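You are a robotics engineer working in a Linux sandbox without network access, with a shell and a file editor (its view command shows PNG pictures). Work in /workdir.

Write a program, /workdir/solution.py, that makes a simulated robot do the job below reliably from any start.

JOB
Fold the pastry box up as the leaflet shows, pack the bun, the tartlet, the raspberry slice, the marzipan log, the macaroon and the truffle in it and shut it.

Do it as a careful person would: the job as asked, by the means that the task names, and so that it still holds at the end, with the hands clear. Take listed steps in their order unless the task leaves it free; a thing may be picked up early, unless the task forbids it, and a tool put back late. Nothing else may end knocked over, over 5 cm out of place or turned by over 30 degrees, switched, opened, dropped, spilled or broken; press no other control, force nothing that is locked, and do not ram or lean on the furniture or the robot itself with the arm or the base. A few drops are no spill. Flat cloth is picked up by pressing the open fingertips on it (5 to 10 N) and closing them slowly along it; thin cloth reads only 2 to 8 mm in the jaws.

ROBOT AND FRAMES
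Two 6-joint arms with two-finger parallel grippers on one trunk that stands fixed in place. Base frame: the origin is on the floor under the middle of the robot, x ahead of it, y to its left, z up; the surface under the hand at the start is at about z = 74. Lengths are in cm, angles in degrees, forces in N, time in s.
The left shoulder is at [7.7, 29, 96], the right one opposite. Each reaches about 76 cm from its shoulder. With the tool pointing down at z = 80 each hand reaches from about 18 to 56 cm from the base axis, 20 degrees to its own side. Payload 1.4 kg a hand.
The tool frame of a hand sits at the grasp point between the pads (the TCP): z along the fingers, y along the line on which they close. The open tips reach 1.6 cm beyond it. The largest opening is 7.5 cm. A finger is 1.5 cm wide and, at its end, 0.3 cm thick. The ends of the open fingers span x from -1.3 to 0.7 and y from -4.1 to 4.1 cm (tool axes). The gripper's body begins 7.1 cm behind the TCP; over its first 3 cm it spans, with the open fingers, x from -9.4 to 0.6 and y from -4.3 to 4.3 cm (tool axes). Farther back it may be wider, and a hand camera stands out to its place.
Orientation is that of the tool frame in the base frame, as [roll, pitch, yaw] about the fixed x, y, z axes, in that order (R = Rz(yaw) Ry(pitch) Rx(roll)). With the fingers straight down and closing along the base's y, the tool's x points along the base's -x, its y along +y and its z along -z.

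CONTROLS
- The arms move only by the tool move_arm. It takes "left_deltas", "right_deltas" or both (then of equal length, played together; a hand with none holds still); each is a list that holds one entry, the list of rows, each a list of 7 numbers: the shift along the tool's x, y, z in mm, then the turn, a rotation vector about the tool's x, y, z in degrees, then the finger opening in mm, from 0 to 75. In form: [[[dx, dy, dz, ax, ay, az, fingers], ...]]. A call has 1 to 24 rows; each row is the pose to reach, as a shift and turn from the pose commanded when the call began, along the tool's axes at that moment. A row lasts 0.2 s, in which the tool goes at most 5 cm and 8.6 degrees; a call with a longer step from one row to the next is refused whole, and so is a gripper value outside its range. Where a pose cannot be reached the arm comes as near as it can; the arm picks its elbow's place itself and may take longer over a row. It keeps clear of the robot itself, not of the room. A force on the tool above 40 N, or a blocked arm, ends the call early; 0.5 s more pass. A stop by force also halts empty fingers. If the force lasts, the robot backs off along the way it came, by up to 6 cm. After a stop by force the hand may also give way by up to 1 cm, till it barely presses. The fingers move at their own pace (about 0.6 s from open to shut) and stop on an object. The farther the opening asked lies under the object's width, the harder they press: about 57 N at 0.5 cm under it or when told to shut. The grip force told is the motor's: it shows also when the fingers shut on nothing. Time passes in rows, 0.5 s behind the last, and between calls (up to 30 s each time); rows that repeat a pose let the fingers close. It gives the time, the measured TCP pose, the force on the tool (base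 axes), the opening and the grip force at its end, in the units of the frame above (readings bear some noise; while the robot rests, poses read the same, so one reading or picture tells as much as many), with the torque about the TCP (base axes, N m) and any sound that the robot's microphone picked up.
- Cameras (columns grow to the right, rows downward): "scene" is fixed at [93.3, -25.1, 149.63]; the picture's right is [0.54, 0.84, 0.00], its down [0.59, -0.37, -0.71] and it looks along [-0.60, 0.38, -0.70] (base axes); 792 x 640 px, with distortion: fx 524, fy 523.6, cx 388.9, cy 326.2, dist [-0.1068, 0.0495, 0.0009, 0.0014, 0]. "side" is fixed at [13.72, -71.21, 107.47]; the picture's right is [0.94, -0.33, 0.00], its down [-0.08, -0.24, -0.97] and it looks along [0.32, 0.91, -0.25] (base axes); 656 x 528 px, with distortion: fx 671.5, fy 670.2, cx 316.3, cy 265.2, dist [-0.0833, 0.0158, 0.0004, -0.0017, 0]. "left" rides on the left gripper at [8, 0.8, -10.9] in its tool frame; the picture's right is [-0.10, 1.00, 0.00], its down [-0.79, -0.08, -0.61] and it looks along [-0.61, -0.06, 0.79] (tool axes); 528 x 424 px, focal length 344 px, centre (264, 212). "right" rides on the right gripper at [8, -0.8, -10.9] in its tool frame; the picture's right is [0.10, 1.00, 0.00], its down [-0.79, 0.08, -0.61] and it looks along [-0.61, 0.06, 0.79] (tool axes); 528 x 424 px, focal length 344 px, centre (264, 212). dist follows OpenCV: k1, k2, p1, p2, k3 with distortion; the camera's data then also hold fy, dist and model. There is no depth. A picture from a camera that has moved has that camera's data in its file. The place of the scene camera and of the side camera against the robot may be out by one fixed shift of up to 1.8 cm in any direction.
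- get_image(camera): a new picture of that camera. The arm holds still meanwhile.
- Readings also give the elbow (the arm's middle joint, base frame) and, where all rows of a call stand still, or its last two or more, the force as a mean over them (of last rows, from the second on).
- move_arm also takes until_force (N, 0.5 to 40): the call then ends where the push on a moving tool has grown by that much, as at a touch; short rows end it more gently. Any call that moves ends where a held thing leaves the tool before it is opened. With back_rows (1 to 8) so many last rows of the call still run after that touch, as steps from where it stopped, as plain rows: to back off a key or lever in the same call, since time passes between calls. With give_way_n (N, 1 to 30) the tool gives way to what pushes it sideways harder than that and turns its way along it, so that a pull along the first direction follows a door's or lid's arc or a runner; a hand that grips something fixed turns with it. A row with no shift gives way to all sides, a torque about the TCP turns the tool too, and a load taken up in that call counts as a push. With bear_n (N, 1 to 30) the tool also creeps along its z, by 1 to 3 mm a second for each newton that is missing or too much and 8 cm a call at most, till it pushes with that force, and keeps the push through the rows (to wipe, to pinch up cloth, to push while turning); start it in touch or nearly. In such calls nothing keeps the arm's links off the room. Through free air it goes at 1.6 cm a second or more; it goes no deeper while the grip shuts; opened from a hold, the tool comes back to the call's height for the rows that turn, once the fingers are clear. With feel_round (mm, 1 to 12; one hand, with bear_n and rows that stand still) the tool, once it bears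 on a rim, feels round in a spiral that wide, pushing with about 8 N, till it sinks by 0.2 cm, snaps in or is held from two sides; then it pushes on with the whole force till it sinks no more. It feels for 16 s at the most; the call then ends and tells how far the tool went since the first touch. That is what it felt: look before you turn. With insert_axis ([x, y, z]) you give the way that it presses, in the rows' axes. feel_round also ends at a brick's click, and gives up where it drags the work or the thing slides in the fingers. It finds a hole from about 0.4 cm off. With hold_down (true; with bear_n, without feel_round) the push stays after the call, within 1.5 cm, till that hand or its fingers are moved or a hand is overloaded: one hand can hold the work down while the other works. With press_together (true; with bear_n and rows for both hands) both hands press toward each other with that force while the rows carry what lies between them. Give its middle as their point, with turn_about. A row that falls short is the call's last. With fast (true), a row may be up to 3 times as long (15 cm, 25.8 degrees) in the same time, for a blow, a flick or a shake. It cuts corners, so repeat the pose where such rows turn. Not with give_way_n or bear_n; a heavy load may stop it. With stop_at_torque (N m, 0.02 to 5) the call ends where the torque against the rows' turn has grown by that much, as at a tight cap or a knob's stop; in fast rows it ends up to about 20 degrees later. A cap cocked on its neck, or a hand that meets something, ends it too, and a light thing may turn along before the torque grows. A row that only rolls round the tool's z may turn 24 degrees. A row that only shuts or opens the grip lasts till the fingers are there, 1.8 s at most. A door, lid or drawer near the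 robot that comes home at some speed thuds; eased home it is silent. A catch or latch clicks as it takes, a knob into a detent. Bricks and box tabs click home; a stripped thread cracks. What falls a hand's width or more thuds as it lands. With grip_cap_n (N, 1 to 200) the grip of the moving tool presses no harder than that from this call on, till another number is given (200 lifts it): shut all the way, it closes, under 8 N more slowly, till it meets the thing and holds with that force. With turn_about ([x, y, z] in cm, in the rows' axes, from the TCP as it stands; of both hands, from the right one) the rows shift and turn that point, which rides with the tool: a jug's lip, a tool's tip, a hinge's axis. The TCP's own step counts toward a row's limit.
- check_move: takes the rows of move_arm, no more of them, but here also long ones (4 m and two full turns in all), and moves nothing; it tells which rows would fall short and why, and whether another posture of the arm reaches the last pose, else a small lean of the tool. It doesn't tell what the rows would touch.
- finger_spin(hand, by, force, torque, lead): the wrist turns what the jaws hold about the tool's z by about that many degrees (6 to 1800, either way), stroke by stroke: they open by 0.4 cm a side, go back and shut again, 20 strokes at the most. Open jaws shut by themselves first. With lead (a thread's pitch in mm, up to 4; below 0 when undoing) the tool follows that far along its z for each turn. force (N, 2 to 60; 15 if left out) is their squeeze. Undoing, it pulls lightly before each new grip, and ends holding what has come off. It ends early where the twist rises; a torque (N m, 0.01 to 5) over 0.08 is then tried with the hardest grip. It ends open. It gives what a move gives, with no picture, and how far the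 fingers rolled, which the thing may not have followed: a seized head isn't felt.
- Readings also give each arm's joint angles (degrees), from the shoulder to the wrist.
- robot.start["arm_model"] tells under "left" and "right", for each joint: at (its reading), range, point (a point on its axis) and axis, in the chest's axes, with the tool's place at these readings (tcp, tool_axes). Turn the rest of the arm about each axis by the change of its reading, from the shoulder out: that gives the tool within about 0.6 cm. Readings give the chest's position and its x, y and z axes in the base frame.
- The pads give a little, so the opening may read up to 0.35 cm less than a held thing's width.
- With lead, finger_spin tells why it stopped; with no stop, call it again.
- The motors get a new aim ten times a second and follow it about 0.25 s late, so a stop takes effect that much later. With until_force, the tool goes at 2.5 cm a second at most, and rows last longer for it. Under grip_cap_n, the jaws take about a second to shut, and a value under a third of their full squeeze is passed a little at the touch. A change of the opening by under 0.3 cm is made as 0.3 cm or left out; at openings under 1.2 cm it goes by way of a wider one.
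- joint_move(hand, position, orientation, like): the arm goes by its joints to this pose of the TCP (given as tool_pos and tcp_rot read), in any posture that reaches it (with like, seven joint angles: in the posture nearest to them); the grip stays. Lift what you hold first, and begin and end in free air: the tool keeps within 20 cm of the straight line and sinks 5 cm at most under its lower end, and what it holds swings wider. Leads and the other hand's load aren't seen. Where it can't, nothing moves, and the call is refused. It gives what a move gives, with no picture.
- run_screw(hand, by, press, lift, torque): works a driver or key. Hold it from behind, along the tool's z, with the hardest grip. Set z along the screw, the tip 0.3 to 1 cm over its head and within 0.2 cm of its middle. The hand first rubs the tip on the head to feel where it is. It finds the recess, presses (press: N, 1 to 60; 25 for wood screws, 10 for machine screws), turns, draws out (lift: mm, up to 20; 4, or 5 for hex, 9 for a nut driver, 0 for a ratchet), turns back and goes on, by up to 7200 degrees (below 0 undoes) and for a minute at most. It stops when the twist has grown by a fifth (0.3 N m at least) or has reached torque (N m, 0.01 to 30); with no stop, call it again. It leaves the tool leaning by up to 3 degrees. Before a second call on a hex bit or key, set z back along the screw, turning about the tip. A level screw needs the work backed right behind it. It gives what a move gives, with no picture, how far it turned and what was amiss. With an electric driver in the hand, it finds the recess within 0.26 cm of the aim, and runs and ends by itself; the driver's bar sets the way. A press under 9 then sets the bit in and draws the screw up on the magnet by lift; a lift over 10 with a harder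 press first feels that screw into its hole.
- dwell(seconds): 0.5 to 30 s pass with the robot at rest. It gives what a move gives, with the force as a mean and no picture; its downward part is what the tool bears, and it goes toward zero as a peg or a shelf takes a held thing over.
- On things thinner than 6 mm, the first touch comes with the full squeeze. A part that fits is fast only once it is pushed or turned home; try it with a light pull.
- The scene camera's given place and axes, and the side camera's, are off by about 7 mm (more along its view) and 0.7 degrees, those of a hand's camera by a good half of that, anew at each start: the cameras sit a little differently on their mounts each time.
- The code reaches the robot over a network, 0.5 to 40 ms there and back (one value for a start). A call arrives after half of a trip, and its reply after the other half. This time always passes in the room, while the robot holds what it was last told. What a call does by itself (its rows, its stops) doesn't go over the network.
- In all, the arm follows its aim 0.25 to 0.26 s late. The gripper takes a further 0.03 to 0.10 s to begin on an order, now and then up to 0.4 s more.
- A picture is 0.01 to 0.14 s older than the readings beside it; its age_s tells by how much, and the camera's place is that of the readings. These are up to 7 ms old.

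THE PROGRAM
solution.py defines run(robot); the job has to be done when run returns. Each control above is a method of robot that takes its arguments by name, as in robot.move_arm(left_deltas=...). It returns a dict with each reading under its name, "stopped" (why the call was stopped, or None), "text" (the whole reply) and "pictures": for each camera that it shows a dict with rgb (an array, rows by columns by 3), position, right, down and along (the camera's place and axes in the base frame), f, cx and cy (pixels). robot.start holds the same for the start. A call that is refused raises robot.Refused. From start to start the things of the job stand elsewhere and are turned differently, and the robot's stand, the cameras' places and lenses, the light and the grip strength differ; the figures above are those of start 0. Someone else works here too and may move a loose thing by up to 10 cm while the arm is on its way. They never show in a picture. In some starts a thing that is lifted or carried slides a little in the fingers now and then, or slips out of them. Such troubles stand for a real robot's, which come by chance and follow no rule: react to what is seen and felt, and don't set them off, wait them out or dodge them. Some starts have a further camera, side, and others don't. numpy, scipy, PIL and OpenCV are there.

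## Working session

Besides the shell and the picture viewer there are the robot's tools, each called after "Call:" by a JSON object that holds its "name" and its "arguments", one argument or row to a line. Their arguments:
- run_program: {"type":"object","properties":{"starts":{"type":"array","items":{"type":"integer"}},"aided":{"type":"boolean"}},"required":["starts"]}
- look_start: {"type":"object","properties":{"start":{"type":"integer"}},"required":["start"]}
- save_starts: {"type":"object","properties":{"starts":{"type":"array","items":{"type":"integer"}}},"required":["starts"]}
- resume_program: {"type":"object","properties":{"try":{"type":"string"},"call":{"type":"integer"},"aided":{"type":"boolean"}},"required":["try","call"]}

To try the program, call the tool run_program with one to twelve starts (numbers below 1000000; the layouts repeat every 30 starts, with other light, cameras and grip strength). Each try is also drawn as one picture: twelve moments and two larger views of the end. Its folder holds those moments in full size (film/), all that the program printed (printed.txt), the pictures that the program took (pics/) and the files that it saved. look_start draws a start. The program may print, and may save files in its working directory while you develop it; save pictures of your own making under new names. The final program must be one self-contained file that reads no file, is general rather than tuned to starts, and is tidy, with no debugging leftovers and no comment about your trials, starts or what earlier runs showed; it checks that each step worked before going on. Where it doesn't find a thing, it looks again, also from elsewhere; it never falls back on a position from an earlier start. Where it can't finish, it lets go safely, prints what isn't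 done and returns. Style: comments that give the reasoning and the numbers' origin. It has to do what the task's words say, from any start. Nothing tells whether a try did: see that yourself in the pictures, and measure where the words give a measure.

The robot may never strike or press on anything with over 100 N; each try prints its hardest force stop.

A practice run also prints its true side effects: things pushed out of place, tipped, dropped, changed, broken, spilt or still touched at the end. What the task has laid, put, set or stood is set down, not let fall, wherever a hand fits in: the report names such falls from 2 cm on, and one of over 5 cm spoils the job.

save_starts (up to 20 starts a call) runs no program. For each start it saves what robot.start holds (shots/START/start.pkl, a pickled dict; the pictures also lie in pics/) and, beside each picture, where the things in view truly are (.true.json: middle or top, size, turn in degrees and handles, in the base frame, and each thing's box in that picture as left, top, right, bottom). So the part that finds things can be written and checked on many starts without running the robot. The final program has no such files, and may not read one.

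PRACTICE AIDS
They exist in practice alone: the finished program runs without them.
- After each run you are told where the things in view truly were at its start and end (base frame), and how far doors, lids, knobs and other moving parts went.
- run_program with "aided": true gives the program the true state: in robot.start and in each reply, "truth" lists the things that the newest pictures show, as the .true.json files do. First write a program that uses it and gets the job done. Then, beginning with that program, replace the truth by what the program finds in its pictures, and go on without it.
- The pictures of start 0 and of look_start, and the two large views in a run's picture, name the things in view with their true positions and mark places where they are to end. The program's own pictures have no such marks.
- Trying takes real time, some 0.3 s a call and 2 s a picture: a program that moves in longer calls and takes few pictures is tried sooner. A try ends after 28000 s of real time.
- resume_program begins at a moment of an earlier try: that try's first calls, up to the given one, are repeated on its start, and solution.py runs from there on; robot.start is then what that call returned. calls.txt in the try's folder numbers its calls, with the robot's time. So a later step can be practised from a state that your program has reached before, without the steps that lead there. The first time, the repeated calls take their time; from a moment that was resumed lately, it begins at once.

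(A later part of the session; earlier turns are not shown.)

```bash
cd /workdir && cat src/70_job.py src/80_run.py
```

```text
# ----------------------------------------------------------------------------------------- the job

def sweep(name, top=102):
    return [{name: angle} for angle in range(0, top, 3)]


SIDES = "left side", "right side"
LOCKED = {"front wall": 90, "wall top": 82, "inner wall": 98,
          **dict.fromkeys((*SIDES, "left front ear", "right front ear"), 90)}
HOOKS = (45, 0), (53, 0), (61, 0), (68, 2), (68, 10), (68, 20), (68, 30), (68, 40), (68, 50)
FRONTS = [LOCKED] + [{"front wall": front, "wall top": top, "inner wall": inner}
                     for front in range(0, 90, 5) for top, inner in HOOKS]
# The wings must stand square to pass inside the side walls; the lid's flap gets a finger's help.
WINGS = "left lid wing", "right lid wing"
LID_FOLDS = {**dict.fromkeys(WINGS, 86), "lid flap": 74}
SHUT = {"back wall": 88, "lid": 91}
LIDS = [SHUT] + [{"back wall": back, "lid": lid} for back in range(0, 88, 4) for lid in range(0, min(back + 9, 80), 4)]


class Job(Body):
    def __init__(self, robot):
        super().__init__(robot)
        self.box = self.mount = self.ground = None
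        self.pastries = {}           # where each was last seen or put
        self.doubted = []            # the spots from which a thing didn't look as expected
        self.checked = False         # whether a look has just shown that the box has stayed
        self.shortfall = 0           # how much farther off than they look the pastries have turned out to be

    # ------------------------------------------------------------------------------------ moving

    def hook(self):
        return self.box.angles["wall top"] + self.box.angles["inner wall"]

    def lid(self):
        return self.box.angles["back wall"] + self.box.angles["lid"]

    def height(self):
        """How high the hands travel."""
        return max(11, self.box.marks()[:, 2].max() + 5) if self.box else 11

    def fits(self, arm, step, spare=3):
        return arm.margin(*self.box.step(step)[:2]) > spare

    def act(self, arm, steps, pace=0.7, **options):
        self.move(arm, [self.box.step(step) for step in steps], pace, **options)

    def park(self, arm, aside=40):
        """Up and off to the arm's own side.  If the other arm bars the way, that one goes first."""
        def withdraw(arm, aside):
            out = turn(UP, aside if arm is self.left else -aside) @ X
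            goal = Step(arm.foot + 24 * out, pointing_down(np.cross(UP, out)), 0)
            if np.linalg.norm(arm.pose()[0] - goal.tip) > 3:
                self.travel(arm, goal, self.height(), grip_cap_n=FREE_GRIP)

        try:
            withdraw(arm, aside)
        except Trouble:
            with suppress(Trouble):
                withdraw(self.left if arm is self.right else self.right, 40)
            withdraw(arm, aside)

    def doubt(self, spot, why):
        """A picture on the way doesn't show a thing where it should be.  If a closer look has just
        brought the hand back to the same spot, that picture is overruled."""
        if all(np.linalg.norm(spot - other) > 1.5 for other in self.doubted[-3:]):
            self.doubted.append(spot)
            raise Trouble(why)

    def approach(self, arm, step, check=True):
        """To a pose near the box, with a last picture on the way: it tells whether the box is still
        there, and takes out what the calibration leaves in this posture."""
        hover = self.box.step(hovering(step))
        self.travel(arm, hover, self.height(), grip_cap_n=FREE_GRIP)
        if check:
            fit = fit_box([self.view(arm)], self.box, blurs=(5, 3.5, 2.5, 2, 1.5), roam=0.25)
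            if fit.support > 0.55 and np.linalg.norm((fit.box.place - self.box.place)[:2]) < 0.8:
                self.box = fit.box
            elif fit.count > 50:
                self.doubt(hover.tip, "the box seems to have been moved")
        self.act(arm, [step], 0.6)
        self.settle(arm, self.box.step(step))

    def retreat(self):
        """Lets go of whatever the hands hold, and draws them back the way they point.  Once they have
        room they open wide, lest a folded wall spring apart between them and come along."""
        for arm in (self.right, self.left):
            for _ in range(3):
                tip, R = arm.pose()
                if tip[2] > TABLE + self.height() - 2:
                    break
                loose, wide = (min(arm.opening + 2, 7.5), 7.5) if arm.opening > 0.08 else (0, 0)
                back = lambda far, up, opening: Step(tip - far * R[:, 2] + up * UP, R, opening)
                with suppress(Trouble):
                    self.move(arm, [back(0, 0.3, loose)] * 4 + [back(2, 0.3, loose)] + [back(2, 0.3, wide)] * 3
                              + [back(5, 0, wide), back(5, 3, wide)], 0.4, grip_cap_n=FREE_GRIP)
                    break

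    def until(self, done, attempt, guesses, what, tries=6):
        """Makes attempts, with a look after each, until the pictures show that it is done."""
        for _ in range(tries):
            if done():
                return
            try:
                attempt()
            except Trouble:
                self.retreat()
            self.look(*guesses)
        if not done():
            raise GiveUp(what)

    # ----------------------------------------------------------------------------------- looking

    def view(self, arm=None):
        """A new picture from that hand's camera, or else from the scene camera."""
        camera = arm.side if arm else "scene"
        reply = self.robot.get_image(camera=camera)
        self.heard += reply["text"]
        return View(reply["pictures"][camera], arm, [a for a in (self.left, self.right) if a is not arm], self.mount)

    def survey(self, target, wanted, shunned=()):
        """Two pictures of the target from the left hand that show the wanted points, as far apart as may be
        along both axes of the box, so that no edge moves along both lines of sight."""
        arm, marks, poses = self.left, self.box.point(self.box.marks()[::4]), []
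        for azimuth, lean, distance in grid(np.arange(0, 360, 15), (-10, 0, 14), (33, 40)):
            step = sighting(arm, target, azimuth, lean, distance)
            hand, eye = hand_points(arm, step), step.tip + step.R @ arm.camera_place
            if (arm.margin(step.tip, step.R) > 4 and np.linalg.norm(hand[:, None] - marks, axis=2).min() > 5
                    and self.ground.room_for(np.zeros((1, 3)), hand - TABLE * UP)[0] > 4
                    and all(np.linalg.norm(step.tip - view.tip) > 6 for view in shunned)):
                shown = in_picture((wanted - eye) @ step.R @ arm.camera_axes).mean()
                poses.append((step, unit(target - eye) @ self.box.R * (33 / distance) ** 0.5, shown))
        if not poses:
            return []
        steps, ways, shown = zip(*poses)
        worth = np.prod(abs(np.array(ways)[:, None] - ways)[..., :2], -1) * (np.outer(shown, shown) + 0.01) ** 2
        views = []
        for step in sorted((steps[k] for k in np.unravel_index(worth.argmax(), worth.shape)),
                           key=lambda step: abs(arm.joints_for(step.tip, step.R)[0] - arm.joints).max()):
            with suppress(Trouble):
                self.travel(arm, step, self.height(), grip_cap_n=FREE_GRIP)
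            views.append(self.view(arm))
        return views

    def look(self, *guesses):
        """Finds the box's place, and for each list of guesses the angles of the creases that it names."""
        creases = [name for group in guesses for name in group[-1]]
        spot = np.mean([crease_of(name)[0] for name in creases or ["base"]], 0) * 0.6 + 2 * UP
        panels = [NAMES.index(name) for name in carried_by(creases or ["base"])]
        wanted = np.isin(MARK_PANEL, panels) & (MARK_KIND == CUT)
        with suppress(Trouble):
            self.park(self.right)
        views, box = [], self.box
        for attempt in range(4):
            views = views[-2:] + self.survey(box.point(spot), box.point(box.marks()[wanted]), views)
            fit = make_out(views, box, guesses)
            if fit.support > 0.55 and fit.doubt[:2].max() < 0.3:
                self.box = fit.box
                return
            if fit.support > 0.5:
                box = Box(fit.box.place, box.angles)
            if attempt % 2 == 0 and fit.support <= 0.5:   # it may have been moved far: ask the scene camera
                with suppress(Trouble):
                    self.park(self.left)
                box = self.box = find_box([self.view()], box, 15, 60, 1.2, creases, play=(0.01, 0.01)).box
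                views = []
        raise GiveUp("the box can't be made out")

    def calibrate(self, arm, doubt, outliers):
        """Gives the pictures that it took, if all but the outliers agree."""
        views = []
        for step in calibration_steps(arm, self.box):
            with suppress(Trouble):
                self.travel(arm, step, self.height())
            views.append(self.view(arm))
        box = calibrate_from(arm, views, self.box, doubt, outliers)
        self.box = box or self.box
        return views if box else []

    def get_bearings(self):
        """Finds the blank, calibrates the left arm and the scene camera on it, and maps the table."""
        views = [View(self.robot.start["pictures"]["scene"], None, (self.left, self.right))]
        for aside, outliers in ((40, 1), (15, 2), (30, 2), (0, 3)):
            self.park(self.right, aside)
            views.append(self.view())
            first = find_box(views[-1:], Box((40, 17, 0)), 30, 180, 1.5, play=(0.01, 0.01))
            self.box = first.box.copy()
            hand_views = self.calibrate(self.left, [1.5] * 3, outliers) if first.support > 0.45 else []
            self.park(self.left)
            self.park(self.right, -15)
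            views.append(self.view())
            again = fit_box(views[-1:], first.box, play=(0.01, 0.01))
            if hand_views and again.support > 0.45 and np.linalg.norm((again.box.place - first.box.place)[:2]) < 1:
                break
        else:
            raise GiveUp("the blank can't be made out")
        # The scene camera's true pose is the one from which the blank shows where the hand has found it.
        view, R = views[-1], self.box.R @ again.box.R.T
        view.eye, view.axes = self.box.origin + R @ (view.eye - again.box.origin), R @ view.axes
        fit = fit_box([view], self.box, play=(0.8, 2), roam=0.01)
        self.mount = fit.eye, fit.axes
        for view in views:
            view.eye, view.axes = self.mount
        self.ground = Ground(views, hand_views, self.box)
        self.park(self.right)

    # ----------------------------------------------------------------------------------- sliding

    def make_room(self, *needs):
        """Slides the box to where it suits the needs, unless it does already.  Gives the way for each.
        A slide ends up to 0.7 cm off its aim, so in a tight place the next one would do no better."""
        for enough in (0.55, 0.2, 0.05, -np.inf):
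            worth, ways = comfort(self.ground, self.box, self.box.place[None], needs)
            walls = self.handles((0, -4, 4))
            if worth[0] > enough or not walls:
                break
            grips = [hinge.gripping(angle, 0, 2.5) for hinge, angle in walls]
            best, grip, path = plan_slide(self.ground, self.box, self.left, grips, needs)
            if best < worth[0] + 0.25 or worth[0] > 0.2 and np.linalg.norm((path[-1] - path[0]) * [1, 1, 0.3]) < 2:
                break
            try:
                self.slide(*walls[grip], path)
            except Trouble:
                self.retreat()
            self.look()
        return [way[0] for way in ways]

    def handles(self, offsets):
        """Grips on the side walls that stand.  They fold a wall a little further in, since one that is
        held open keeps that."""
        return [(hinge._replace(point=tuple(hinge.point + along * Y)), min(self.box.angles[name] + 6, 90))
                for name in SIDES for hinge in hinges(name) for along in offsets if self.box.angles[name] > 45]

    def take_side(self, hinge, angle):
        self.approach(self.left, hinge.gripping(angle, 3.4, 6.5))
        self.act(self.left, [hinge.gripping(angle, 3.4, 2.5)] + [hinge.gripping(angle, 0, 2.5)] * 4, 0.5)
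        if self.left.opening < 0.08:
            raise Trouble("the fingers missed the side wall")

    def slide(self, hinge, angle, path):
        """Takes the box by a side wall and slides it along the path."""
        arm, at = self.left, lambda opening, depth=2.5: hinge.gripping(angle, opening, depth)
        self.park(self.right)
        self.take_side(hinge, angle)
        self.move(arm, [Box(place).step(at(0)) for place in path])
        self.box.place = path[-1]
        self.settle(arm, self.box.step(at(0)))
        self.act(arm, [at(3)] * 3 + [at(3, 8)])

    # ------------------------------------------------------------------------------- the folds

    def flap_need(self, name, stage, top=134):
        """The poses for a flap that is still flat (stage 0), raised a little (1) or standing (2)."""
        length, top = FLAPS[name][2], 118 if "wing" in name or name == "wall top" else top
        poses = [lambda h: pinch_poses(h, length), lambda h: overfold_poses(h, length, top),
                 lambda h: flatten_poses(h, length)]
        return Need(self.left, {hinge: sum((p(hinge) for p in poses[stage:3 if "wing" in name else 2]), [])
                                for hinge in hinges(name)})

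    def fold_flap(self, name, least):
        """Folds a flap till it rests at `least` or more, or nearly so if the hardest fold is repeated in vain.
        Pinches leave it under 48 degrees and folds in the hand under 85, which spares the looks some false
        matches.  So a wing has to be flattened, too; only one that stands can be straddled for that."""
        length, wing, angle = FLAPS[name][2], "wing" in name, lambda: self.box.angles[name]
        guesses, hardest, jams = sweep(name, 49), 0, 0

        def attempt():
            nonlocal hardest, jams
            stage = 0 if angle() < 17 else 2 if angle() > 62 and wing else 1
            hardest += angle() > 62
            guesses[:] = sweep(name, max((49, 85, 102)[stage], guesses[-1][name] + 1))
            hinge, = self.make_room(self.flap_need(name, stage, min(least / 0.62 + 12, 134)))
            if stage == 0:
                jams += 1                        # unless it gets through
                pinch_up(self, hinge, length, angle(), jams - 1)
                jams -= 1
            elif stage == 1:
                overfold(self, hinge, length, angle(), 141)
            else:
                flatten(self, hinge, length, angle())

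        folded = lambda: angle() >= least - 2 * max(hardest - 1, 0) and (hardest or not wing)
        self.until(folded, attempt, [guesses], f"the {name} isn't folded", 15)

    def fold_sides(self):
        """The side that is easier where the blank lies comes first: it is the handle to slide it by."""
        ease = lambda name: comfort(self.ground, self.box, self.box.place[None], [self.flap_need(name, 0, 95)])[0][0]
        first, second = sorted(SIDES, key=ease, reverse=True)
        self.fold_flap(first, 50)
        for name in (second, first):
            self.fold_flap(name, 78)

    def calibrate_right(self):
        self.make_room(hold_need(self.right, -16.5, -45), *(ear_need(self.left, name) for name in EARS))
        for outliers in (1, 2, 3, 3):
            self.park(self.left)
            if self.calibrate(self.right, [0.01] * 3, outliers):
                return
            self.look()
        raise GiveUp("the right hand can't make out the box")

    def fold_ears(self):
        unfolded = lambda: [name for name in EARS if self.box.angles[name] < (85 if "back" in name else 68)]

        def attempt():
            names = unfolded()
            hold, *flips = self.make_room(hold_need(self.right, -16.5, -45),
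                                          *(ear_need(self.left, name) for name in names))
            self.park(self.left)
            hold_down(self, self.right, hold)
            for name, flip in zip(names, flips):
                fold_ear(self, name, flip)
            let_go(self, self.right, hold)

        self.until(lambda: not unfolded(), attempt, [sweep(name, 112) for name in EARS], "the ears aren't folded in", 5)

    def crease_hook(self):
        def attempt():
            if self.hook() < 34:
                grip, hold, way = self.make_room(*scoop_needs(self))
                self.park(self.left)
                scoop_hook(self, grip, hold, way)
                self.park(self.right)
                let_go(self, self.left, hold)
            else:
                hinge, = self.make_room(self.flap_need("wall top", 1))
                overfold(self, hinge, 5.37, self.hook(), 118, least=2.2)

        self.until(lambda: self.hook() > 54, attempt, [sweep("wall top")], "the inner wall isn't creased", 8)

    def fold_front(self):
        """A wall whose tabs have missed their slots looks locked for a minute or two, so it takes the click, too."""
        angles, guesses = lambda: self.box.angles, [guess for guess in FRONTS if guess["inner wall"] <= 10]

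        def attempt():
            front = angles()["front wall"]
            if front >= 40:
                guesses[:] = FRONTS
            hold, way = self.make_room(hold_need(self.left, 2, 28), front_need(self.right))
            self.park(self.right)
            hold_down(self, self.left, hold)
            (lift_front if front < 17 else raise_front if front < 40 else lock_front)(self, way)
            if "click" in self.heard:            # locking draws the sides upright, which the look must expect
                self.box.angles.update(LOCKED)
            self.park(self.right)
            let_go(self, self.left, hold)

        self.heard = ""
        locked = lambda: angles()["front wall"] > 80 and self.hook() > 165 and "click" in self.heard
        self.until(locked, attempt, [guesses], "the front wall isn't locked", 12)
        self.box.angles.update(LOCKED)

    def fold_back(self):
        def attempt():
            flip, skew, hold, *_ = self.make_room(*lid_needs(self), *pack_needs(self))
            self.park(self.left)
            hold_down(self, self.right, hold)
            if self.lid() < 13:
                lift_lid(self, flip)
            else:
                raise_back(self, skew)
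            let_go(self, self.right, hold)

        self.until(lambda: self.lid() > 40, attempt, [LIDS], "the back wall isn't folded")

    # ---------------------------------------------------------------------------------- packing

    def look_down(self, spot):
        """A picture of the spot between the right hand's open fingers, from as nearly above as the arm can come."""
        arm, marks, poses = self.right, self.box.point(self.box.marks()), []
        for azimuth, lean in grid(np.arange(0, 360, 15), range(-25, 36, 10)):
            step = sighting(arm, np.r_[spot[:2], BOARD_TOP], azimuth, lean, 33)._replace(opening=7.5)
            if arm.margin(step.tip, step.R) > 4 and clearance(arm, step, marks) > 4:
                poses.append((abs(lean + 15) + abs(arm.joints_for(step.tip, step.R)[0][5]) / 20, step))
        if poses:
            with suppress(Trouble):
                self.travel(arm, min(poses, key=lambda pose: pose[0])[1], self.height(), grip_cap_n=FREE_GRIP)
        return self.view(arm)

    def left_out(self):
        """The pastries that the scene camera sees outside the box, in the right arm's reach."""
        for arm in (self.left, self.right):
            self.park(arm)
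        found = find_pastries(self.view(), self.right.foot[:2] + (39, 22), 36, self.box)
        return {name: place for name, place in found.items()
                if place[0] > self.ground.edge and not self.box.holds(place[:3])}

    def spots_for(self, name, everywhere):
        """Where the pastry was last seen, where the scene camera sees it, then the box and the table in reach."""
        if name in self.pastries:
            yield self.pastries[name]
        yield from (place for other, place in self.left_out().items() if other == name)
        if everywhere:
            yield self.box.place
            yield from (self.right.foot + reach * turn(UP, way)[:, 0]
                        for reach in (42, 56, 25) for way in range(-15, 66, 20))

    def locate(self, name, everywhere):
        """A pastry is measured near the middle of a picture.  Those still to be packed are noted on the way."""
        later = list(PASTRIES)[list(PASTRIES).index(name) + 1:]
        for spot in self.spots_for(name, everywhere):
            for _ in range(2):
                found = find_pastries(self.look_down(spot), spot, 20, self.box)
                self.pastries.update({other: place for other, place in found.items()
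                                      if other in later and not self.box.holds(place[:3])})
                if name not in found:
                    break
                if np.linalg.norm(found[name][:2] - spot[:2]) < 5:
                    self.pastries[name] = found[name]
                    return found[name]
                spot = found[name]

    def slot(self, name):
        return np.r_[self.box.point(slot_of(name)[:3]), self.box.place[2] + 90]

    def box_has_stayed(self):
        """The scene camera tells this best; the hand's stands in where an arm is in its way."""
        fits = (fit_box([self.view(arm)], self.box, play=(0.01, 0.01)) for arm in (None, self.right))
        shift = lambda fit: np.linalg.norm((fit.box.place - self.box.place) * [1, 1, 0.1])
        return any(fit.support > 0.57 and fit.count > 50 and shift(fit) < 1 for fit in fits)

    def transfer(self, name, take, put):
        """If the box has been moved meanwhile, the pastry goes back to where it was."""
        place, slot, put = pick_up(self, name, take), self.slot(name), (put[0] + self.box.place[2], put[1])
        slot[2] += place[2] - self.pastries[name][2]     # the hand's height errs as much there as here
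        trusted, self.checked = self.checked, False
        try:
            carry(self, name, slot, put)
            if trusted or self.box_has_stayed():
                return set_down(self, name, slot, put)
        except Trouble:
            if emptied(self):
                self.pastries[name] = np.r_[self.right.pose()[0][:2], place[2:]]
                raise
        carry(self, name, place, take)
        set_down(self, name, place, take)
        before = self.box.place
        self.look()
        self.checked = np.linalg.norm((self.box.place - before)[:2]) < 0.7
        raise Trouble("the way into the box wasn't clear")

    def pack(self, name):
        """The walls' shade can hide a pastry.  So one that the fingers have left on the box's floor counts
        as packed unless it is seen elsewhere."""
        placed, self.pastries = False, self.pastries or self.left_out()
        for _ in range(7):
            if not placed:
                self.make_room(*lid_needs(self), *pack_needs(self))
                self.park(self.left)
            place = self.locate(name, everywhere=not placed)
            if place is None:
                if placed:
                    return
                raise GiveUp(f"the {name} can't be found")
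            inside = self.box.holds(place[:3])
            if inside and (placed or np.linalg.norm((place - self.slot(name))[:2]) < 1.5):
                return
            worth, take, put = choose_grip(self, name, place)
            if inside and worth < 0.2:
                return
            if take is None:
                raise GiveUp(f"the {name} is out of reach")
            try:
                placed = False
                self.transfer(name, take, put)
                placed = True
            except Trouble:
                self.retreat()
        raise GiveUp(f"the {name} won't go into the box")

    def pack_strays(self):
        """A last look round, in case one has come out again or the box was moved under it."""
        for name, place in self.left_out().items():
            found = find_pastries(self.look_down(place), place, 5, self.box, 1.5 * SURE)
            if name in found and not self.box.holds(found[name][:3]):
                self.pastries[name] = found[name]
                self.pack(name)

    def shut(self):
        def attempt():
            _, skew, _, way = self.make_room(*lid_needs(self))
            self.park(self.left)
            shut_lid(self, skew, way)

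        # A lid whose flap has missed the box springs up again by 60 degrees or more.
        self.until(lambda: self.lid() > 167, attempt, [LIDS], "the box isn't shut", 5)
        self.look(*([{wing: angle} for angle in (90, -20, -5, 10)] for wing in WINGS))
        if min(self.box.angles[wing] for wing in WINGS) < 45:
            raise GiveUp("a wing of the lid is left outside")


def run(robot):
    job = Job(robot)
    steps = [("find the blank", job.get_bearings), ("fold the sides", job.fold_sides),
             ("calibrate the right arm", job.calibrate_right), ("fold the ears", job.fold_ears),
             ("crease the inner wall", job.crease_hook), ("lock the front wall", job.fold_front),
             *((f"fold the {name}", partial(job.fold_flap, name, least)) for name, least in LID_FOLDS.items()),
             ("fold the back wall", job.fold_back),
             *((f"pack the {name}", partial(job.pack, name)) for name in PASTRIES),
             ("check that all are packed", job.pack_strays), ("shut the box", job.shut)]
    # Each step goes by what it sees, so after a mishap it can simply begin again.
    mishaps = 0
    while steps:
        try:
            steps[0][1]()
            steps.pop(0)
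        except (Trouble, GiveUp) as reason:
            job.retreat()
            mishaps += 1
            if isinstance(reason, GiveUp) or mishaps > 6:
                print(f"Stopped: {reason}.  Not done: {', '.join(what for what, _ in steps)}.")
                break
    else:
        print("The box is folded, packed and shut.")
    for arm in (job.right, job.left):
        with suppress(Trouble):
            job.park(arm)
```

```bash
cd /workdir && cat src/60_pastry.py && cat dev/t79.py && cat dev/t76.py
```

```text
# ------------------------------------------------------------------------------------ the pastries

def circle(radius, z, step=20):
    return np.array([(radius * cos(a), radius * sin(a), z) for a in range(0, 360, step)])


# A pastry has points that span its shape, patches of points with the colours that they may show, and
# points round it, all from the middle of its foot with x along it.  A colour is log brightness (less
# the board's), log(red / green) and log(green / blue).
Pastry = namedtuple("Pastry", "width slot shape patches ring")


def round_pastry(slot, profile, colours, *patches):
    radius, top = np.max(profile, 0)
    skin = np.r_[circle(0.55 * radius, top - 0.15, 45), circle(0.82 * radius, 1.5, 30)]
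    return Pastry(2 * radius, slot, np.concatenate([circle(*ring) for ring in profile]), [(skin, colours), *patches],
                  circle(radius + 0.5, 0, 24))


def long_pastry(slot, section, colours, ends):
    """5.4 cm long, with the given cross section."""
    half, top = section.max(0)[:2]
    across, upper = np.array([-0.7, -0.25, 0.25, 0.7]) * half, np.unique(section[section[:, 1] > 0.4 * top], axis=0)
    rows = lambda *xs: np.array([(x, y, np.interp(y, *upper.T[:2])) for x in xs for y in across])
    ring = np.r_[grid((-2.2, -1.1, 0, 1.1, 2.2), (-half - 0.55, half + 0.55), [0]), grid((-3.3, 3.3), (-1, 0, 1), [0])]
    return Pastry(2 * half, slot, np.array([(x, y, z) for x in (-2.7, 2.7) for y, z, _ in section]),
                  [(rows(-1.3, -0.45, 0.45, 1.3), colours), (rows(-2.4, -2, 2, 2.4), ends)], ring)


# Second colours are those in shade or in glare.
CRUST, ICING, CUSTARD = [(.42, .28, .58), (0, .3, .7)], [(.8, .05, .08)], [(.55, .15, 1.2), (.75, .1, .65)]
PINK, GREEN, ALMOND = [(.85, .3, -.07), (.9, .17, -.03)], [(.58, -.15, .49)], [(.62, .15, .33)]
CHOCOLATE, GLAZE = [(-.25, .29, .28)], [(-.35, .31, .32), (.25, .07, .1)]
# The slots leave a finger's room between the pastries, and keep them clear of the lid's wings and flap.
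PASTRIES = {
    "bun": round_pastry((-4.3, 3), [(2.2, 0), (2.5, .5), (2.4, 1.2), (1.7, 1.8), (.9, 2)], CRUST,
                        (circle(0.35, 2, 60), ICING)),
    "tartlet": round_pastry((-4.3, -3.1), [(2.1, 0), (2.5, 1.6)], CUSTARD),
    "raspberry slice": long_pastry((0.9, -3), grid((-1.6, 1.6), (0, 1.8), [0]), PINK, PINK),
    "marzipan log": long_pastry((0.6, 3.4), (circle(1, 0, 30) + Y) * [1.3, 1.1, 0], GREEN, GLAZE),
    "macaroon": round_pastry((5.2, 2), [(1.9, 0), (1.9, .9), (1.4, 1.7), (.5, 2.2)], ALMOND),
    "truffle": round_pastry((5.4, -3.3), [(1.1, 0), (1.65, .7), (1.55, 1.4), (.7, 2.1)], CHOCOLATE),
}
LONG = "raspberry slice", "marzipan log"
BOARD_TOP = TABLE + 0.8
# What a pastry may lie on: the board, the table and the box's floor.
GROUNDS = np.array([(0, .17, .33), (.72, .08, .14), (-.1, .21, .43)])
LEVELS = np.array([BOARD_TOP, TABLE, TABLE + 2 * HALF_CARD])
SHADE = np.array([-0.5, 0, 0.05])
SURE = 0.19                      # pastries mostly score 0.3 to 0.7, and other things under 0.17


def points_of(name, place):
    """A pastry's shape at a place: x, y, z of its foot, and yaw."""
    return place[:3] + PASTRIES[name].shape @ turn(UP, place[3]).T


def like(seen, colours):
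    """How well each row of pixels matches one of the colours, 0 to 1."""
    colours = np.float32(colours)[:, None, None]
    spread = [0.3, 0.055, 0.08] + abs(colours) * [0, 0.05, 0.22]
    return np.exp(-0.5 * (((seen - colours) / spread) ** 2).sum(-1).min(0)).mean(1)


def ring_round(view, name, places):
    """Pixels just outside the pastry's outline: by its foot on the camera's side, and by its top beyond."""
    ring, sight = PASTRIES[name].ring @ rotations(UP, -places[:, 3]), (places[:, None, :3] - view.eye) * [1, 1, 0]
    beyond = (ring * sight).sum(2, keepdims=True) / np.linalg.norm(sight, axis=2, keepdims=True)
    return view.project(places[:, None, :3] + ring + np.clip(0.9 + beyond / 2, 0, 1.8) * UP)


def ground_of(rings):
    """The darker part of each ring, but for the darkest: at the board's edge that is still the board."""
    count = rings.shape[1]
    return np.take_along_axis(rings, rings[..., :1].argsort(1)[:, count // 4:count // 2 + 1], 1).mean(1)


def likeness(view, name, places, box):
    """For each ground and place, 0 to 1: how much more the top than what lies round it is coloured like
    that pastry.  What lies round it also tells the light, and something of the camera's cast."""
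    points, colours = zip(*PASTRIES[name].patches)
    pixels = [ring_round(view, name, places)]
    pixels += [view.project(places[:, None, :3] + p @ rotations(UP, -places[:, 3])) for p in points]
    clear = sample(view.free, np.concatenate(pixels, 1)).mean(1) ** 2
    ring, *skins = (sample(view.colours, uv) for uv in pixels)
    boxed, round_it, scores = box.holds(places[:, :3]), ground_of(ring), []
    for ground, odds in zip(GROUNDS, (~boxed, 0.7 * ~boxed, boxed)):          # the board is likelier than the table
        cast = ((round_it - ground) * [1, 0.4, 0.4])[:, None]
        gains = [like(skin - cast, colour) - (colour is not ICING) * like(ring - cast, colour[:1])
                 for skin, colour in zip(skins, colours)]
        fitting = np.exp(-0.5 * (((round_it - ground)[:, 1:] / [0.12, 0.25]) ** 2).sum(1))
        scores.append(odds * clear * fitting * np.minimum(0.6 * gains[0] + 0.4 * gains[-1], 2 * gains[0]))
    return np.array(scores)


def outline_evidence(view, name, place, uv, normals, reach):
    """How much each pixel within reach along each normal looks like a pastry's edge: a sharp change of
    colour with ground outside it, be that in the light, in the pastry's shade, or the table beyond."""
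    ring = ring_round(view, name, place[None])
    ground = np.median(sample(view.colours, ring)[0][np.argsort(-sample(view.free, ring)[0], kind="stable")[:11]], 0)
    lines = uv[:, None] + np.arange(-reach - 2, reach + 3)[None, :, None] * normals[:, None]
    colours, free = sample(view.colours, lines), sample(view.free, lines)
    inside, outside = colours[:, :-4], colours[:, 4:]
    apart = lambda a, b: (((a - b) / [0.2, 0.05, 0.12]) ** 2).sum(-1)
    off = lambda a: np.min([apart(a, ground + other) for other in (0, SHADE / 2, SHADE, GROUNDS[1] - GROUNDS[0])], 0)
    strength = np.float32(apart(inside, outside) * (off(inside) > off(outside)) / (1 + (off(outside) / 4) ** 2))
    peak = cv2.dilate(strength, np.ones((1, 7), np.uint8))
    return strength ** 2 / ((1 + peak) * (peak + 1e-6)) * (free[:, 4:] > 0.9), free[:, reach + 2] > 0.9


def fit_pastry(view, name, start):
    """Draws the pastry's outline onto the picture.  Gives its place, and the share of the outline that shows."""
    place, spread = start.copy(), np.array([0.7, 0.7, 0.5, 10])
    scale = view.picture["f"] / np.linalg.norm(place[:3] - view.eye)
    for blur in np.array([0.4, 0.3, 0.25, 0.2, 0.15, 0.12]) * scale:
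        hull = cv2.convexHull(np.float32(view.project(points_of(name, place))), returnPoints=False)[:, 0]

        def outline(at):
            corners = view.project(points_of(name, at)[hull])
            sides = np.roll(corners, -1, 0) - corners
            points = corners[:, None] + sides[:, None] * np.arange(0.1, 1, 0.2)[:, None]
            return points.reshape(-1, 2), sides.repeat(5, 0) / 5

        uv, sides = outline(place)
        lengths = np.linalg.norm(sides, axis=1) + 1e-9
        normals = np.c_[sides[:, 1], -sides[:, 0]] / lengths[:, None]
        evidence, free = outline_evidence(view, name, place, uv, normals, int(3 * blur))
        offsets, trust = nearest_line(evidence, blur)
        J = np.array([((outline(place + 0.01 * e)[0] - uv) * normals).sum(1) for e in np.eye(4)]).T / 0.01
        weights = trust * lengths / scale / (2 * blur ** 2)
        place += np.linalg.solve(np.diag(spread ** -2.0) + J.T @ (J * weights[:, None]),
                                 (start - place) / spread ** 2 + J.T @ (weights * offsets)) * [1, 1, 1, name in LONG]
    return place, lengths @ (trust > 0.55) / max(lengths @ free, 0.7 * lengths.sum())


def at_level(view, place, level):
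    """One picture tells the line of sight well and the range poorly, so the range is taken from the level."""
    ray = place[:3] + UP - view.eye
    return np.r_[place[:3] + ray * (level - place[2]) / ray[2], place[3]]


def refine(view, name, spot, yaws, box):
    """The place by this spot, with one of these yaws, that looks most like the pastry, and how sure that is."""
    near = np.r_[spot[:3], 0] + grid(*[np.linspace(-1, 1, 9)] * 2, [0], yaws)
    odds = likeness(view, name, near, box)
    ground, best = np.unravel_index(odds.argmax(), odds.shape)
    place, shown = fit_pastry(view, name, at_level(view, near[best], LEVELS[ground]))
    return odds.max() * shown, name, at_level(view, place, LEVELS[ground])


def candidates(view, name, spots, box):
    """The three likeliest places among these spots.  Glare on a glaze can hide which way a long pastry
    lies, so its outline is tried in every direction."""
    long, found = name in LONG, []
    places = np.concatenate([np.c_[spots, np.full(len(spots), yaw)] for yaw in ((0, 60, 120) if long else [0])])
    scores = likeness(view, name, places, box).max(0) if len(places) else [0]
    while len(found) < 3 and max(scores) > 0.1:
        spot, sectors = places[scores.argmax()], np.arange(0, 180, 6).reshape(6, -1) if long else [[0]]
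        found.append(max((refine(view, name, spot, yaws, box) for yaws in sectors), key=lambda option: option[0]))
        scores[np.linalg.norm((places - spot)[:, :2], axis=1) < 3.5] = 0
    return found


def spots_in_view(view, centre, span, box):
    spots = grid(*[c + np.arange(-span, span, 0.8) for c in centre[:2]], [BOARD_TOP])
    eye, tops = ((points - box.origin) @ box.R for points in (view.eye, spots + 1.5 * UP))
    return spots[(sample(view.free, view.project(spots + UP)[None])[0] > 0.9)
                 & (ray_hits(eye, tops, *placements(box.angles)).min(0) > 1)]


def find_pastries(view, centre, span, box, least=SURE):
    """The places of the pastries that show within span of the centre.  The surest choose first, so that
    none is taken for another."""
    spots, found = spots_in_view(view, centre, span, box), {}
    options = [option for name in PASTRIES for option in candidates(view, name, spots, box)]
    for sure, name, place in sorted(options, key=lambda option: -option[0]):
        apart = all(np.linalg.norm((place - other)[:2]) > 3.5 for other in found.values())
        if sure > least and name not in found and apart:
            found[name] = place
    return found


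exec(open('/workdir/dev/off.py').read())
run='116_start4034'; log=load(run); M=pickle.load(open(f'runs/{run}/marks.pkl','rb')); D=pickle.loads(M['back'][1]); box=Box(*D['box']); T=log[-1][5]; off=D['offset']; print(off)
bun=np.r_[np.array(T['bun']['centre'][:2])+off[:2],74.8]; ims=[]
for n,c,v,b,arm in views(run):
    if n<649: continue
    if c=='scene': v.eye,v.axes=D['extra']['mount']
    uv=v.project(bun[None]+UP)[0]; sp=spots_in_view(v,bun,4,box); o=candidates(v,'bun',sp,box) if len(sp) else []
    f=find_pastries(v,np.array([33,-5]),20,box)
    print(n,c,uv.round(0),'free %.1f'%sample(v.free,uv[None,None])[0,0],len(sp),[(round(s,2),(p[:2]-bun[:2]).round(1)) for s,_,p in o],[k[:3] for k in f])
    im=v.picture['rgb'].copy(); cv2.circle(im,tuple(int(x) for x in np.clip(uv,-999,999)),30,(255,0,0),2)
    if c=='right': ims.append(im)
tile(ims,4,.65)
import glob,re,sys
for f in sorted(glob.glob('/workdir/runs/09[69]*/out.txt')+glob.glob('/workdir/runs/1*/out.txt')):
    S={}; cur=None; done=False
    for l in open(f):
        m=re.match(r'>> (\d+) (\w+) (.*)',l)
        if m and m[2]=='lock_front' and cur is None: cur=[]
        elif m and m[2]=='look' and cur is not None: break
        elif re.match(r'\d+ [lr] ',l):
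            for k,v in re.findall(r'(\w+)=(-?[\d.]+)',l): S[k]=float(v)
            if cur is not None and ' r ' in l:
                x,y,z=map(float,l.split()[2].split(',')); o=float(l.split()[4][1:]); g=l.split()[5][1:]
                if cur or (S.get('F',0)>85): cur.append(f"{y:.1f},{z:.1f} F{S['F']:.0f} {S['T']:.0f}+{S.get('I',0):.0f} E{max(S['lFE'],S['rFE']):.0f} g{g}")
    if cur: print(f.split('/')[-2][:3],f.split('start')[1][:-8],' |'.join(cur[3:8]))
```

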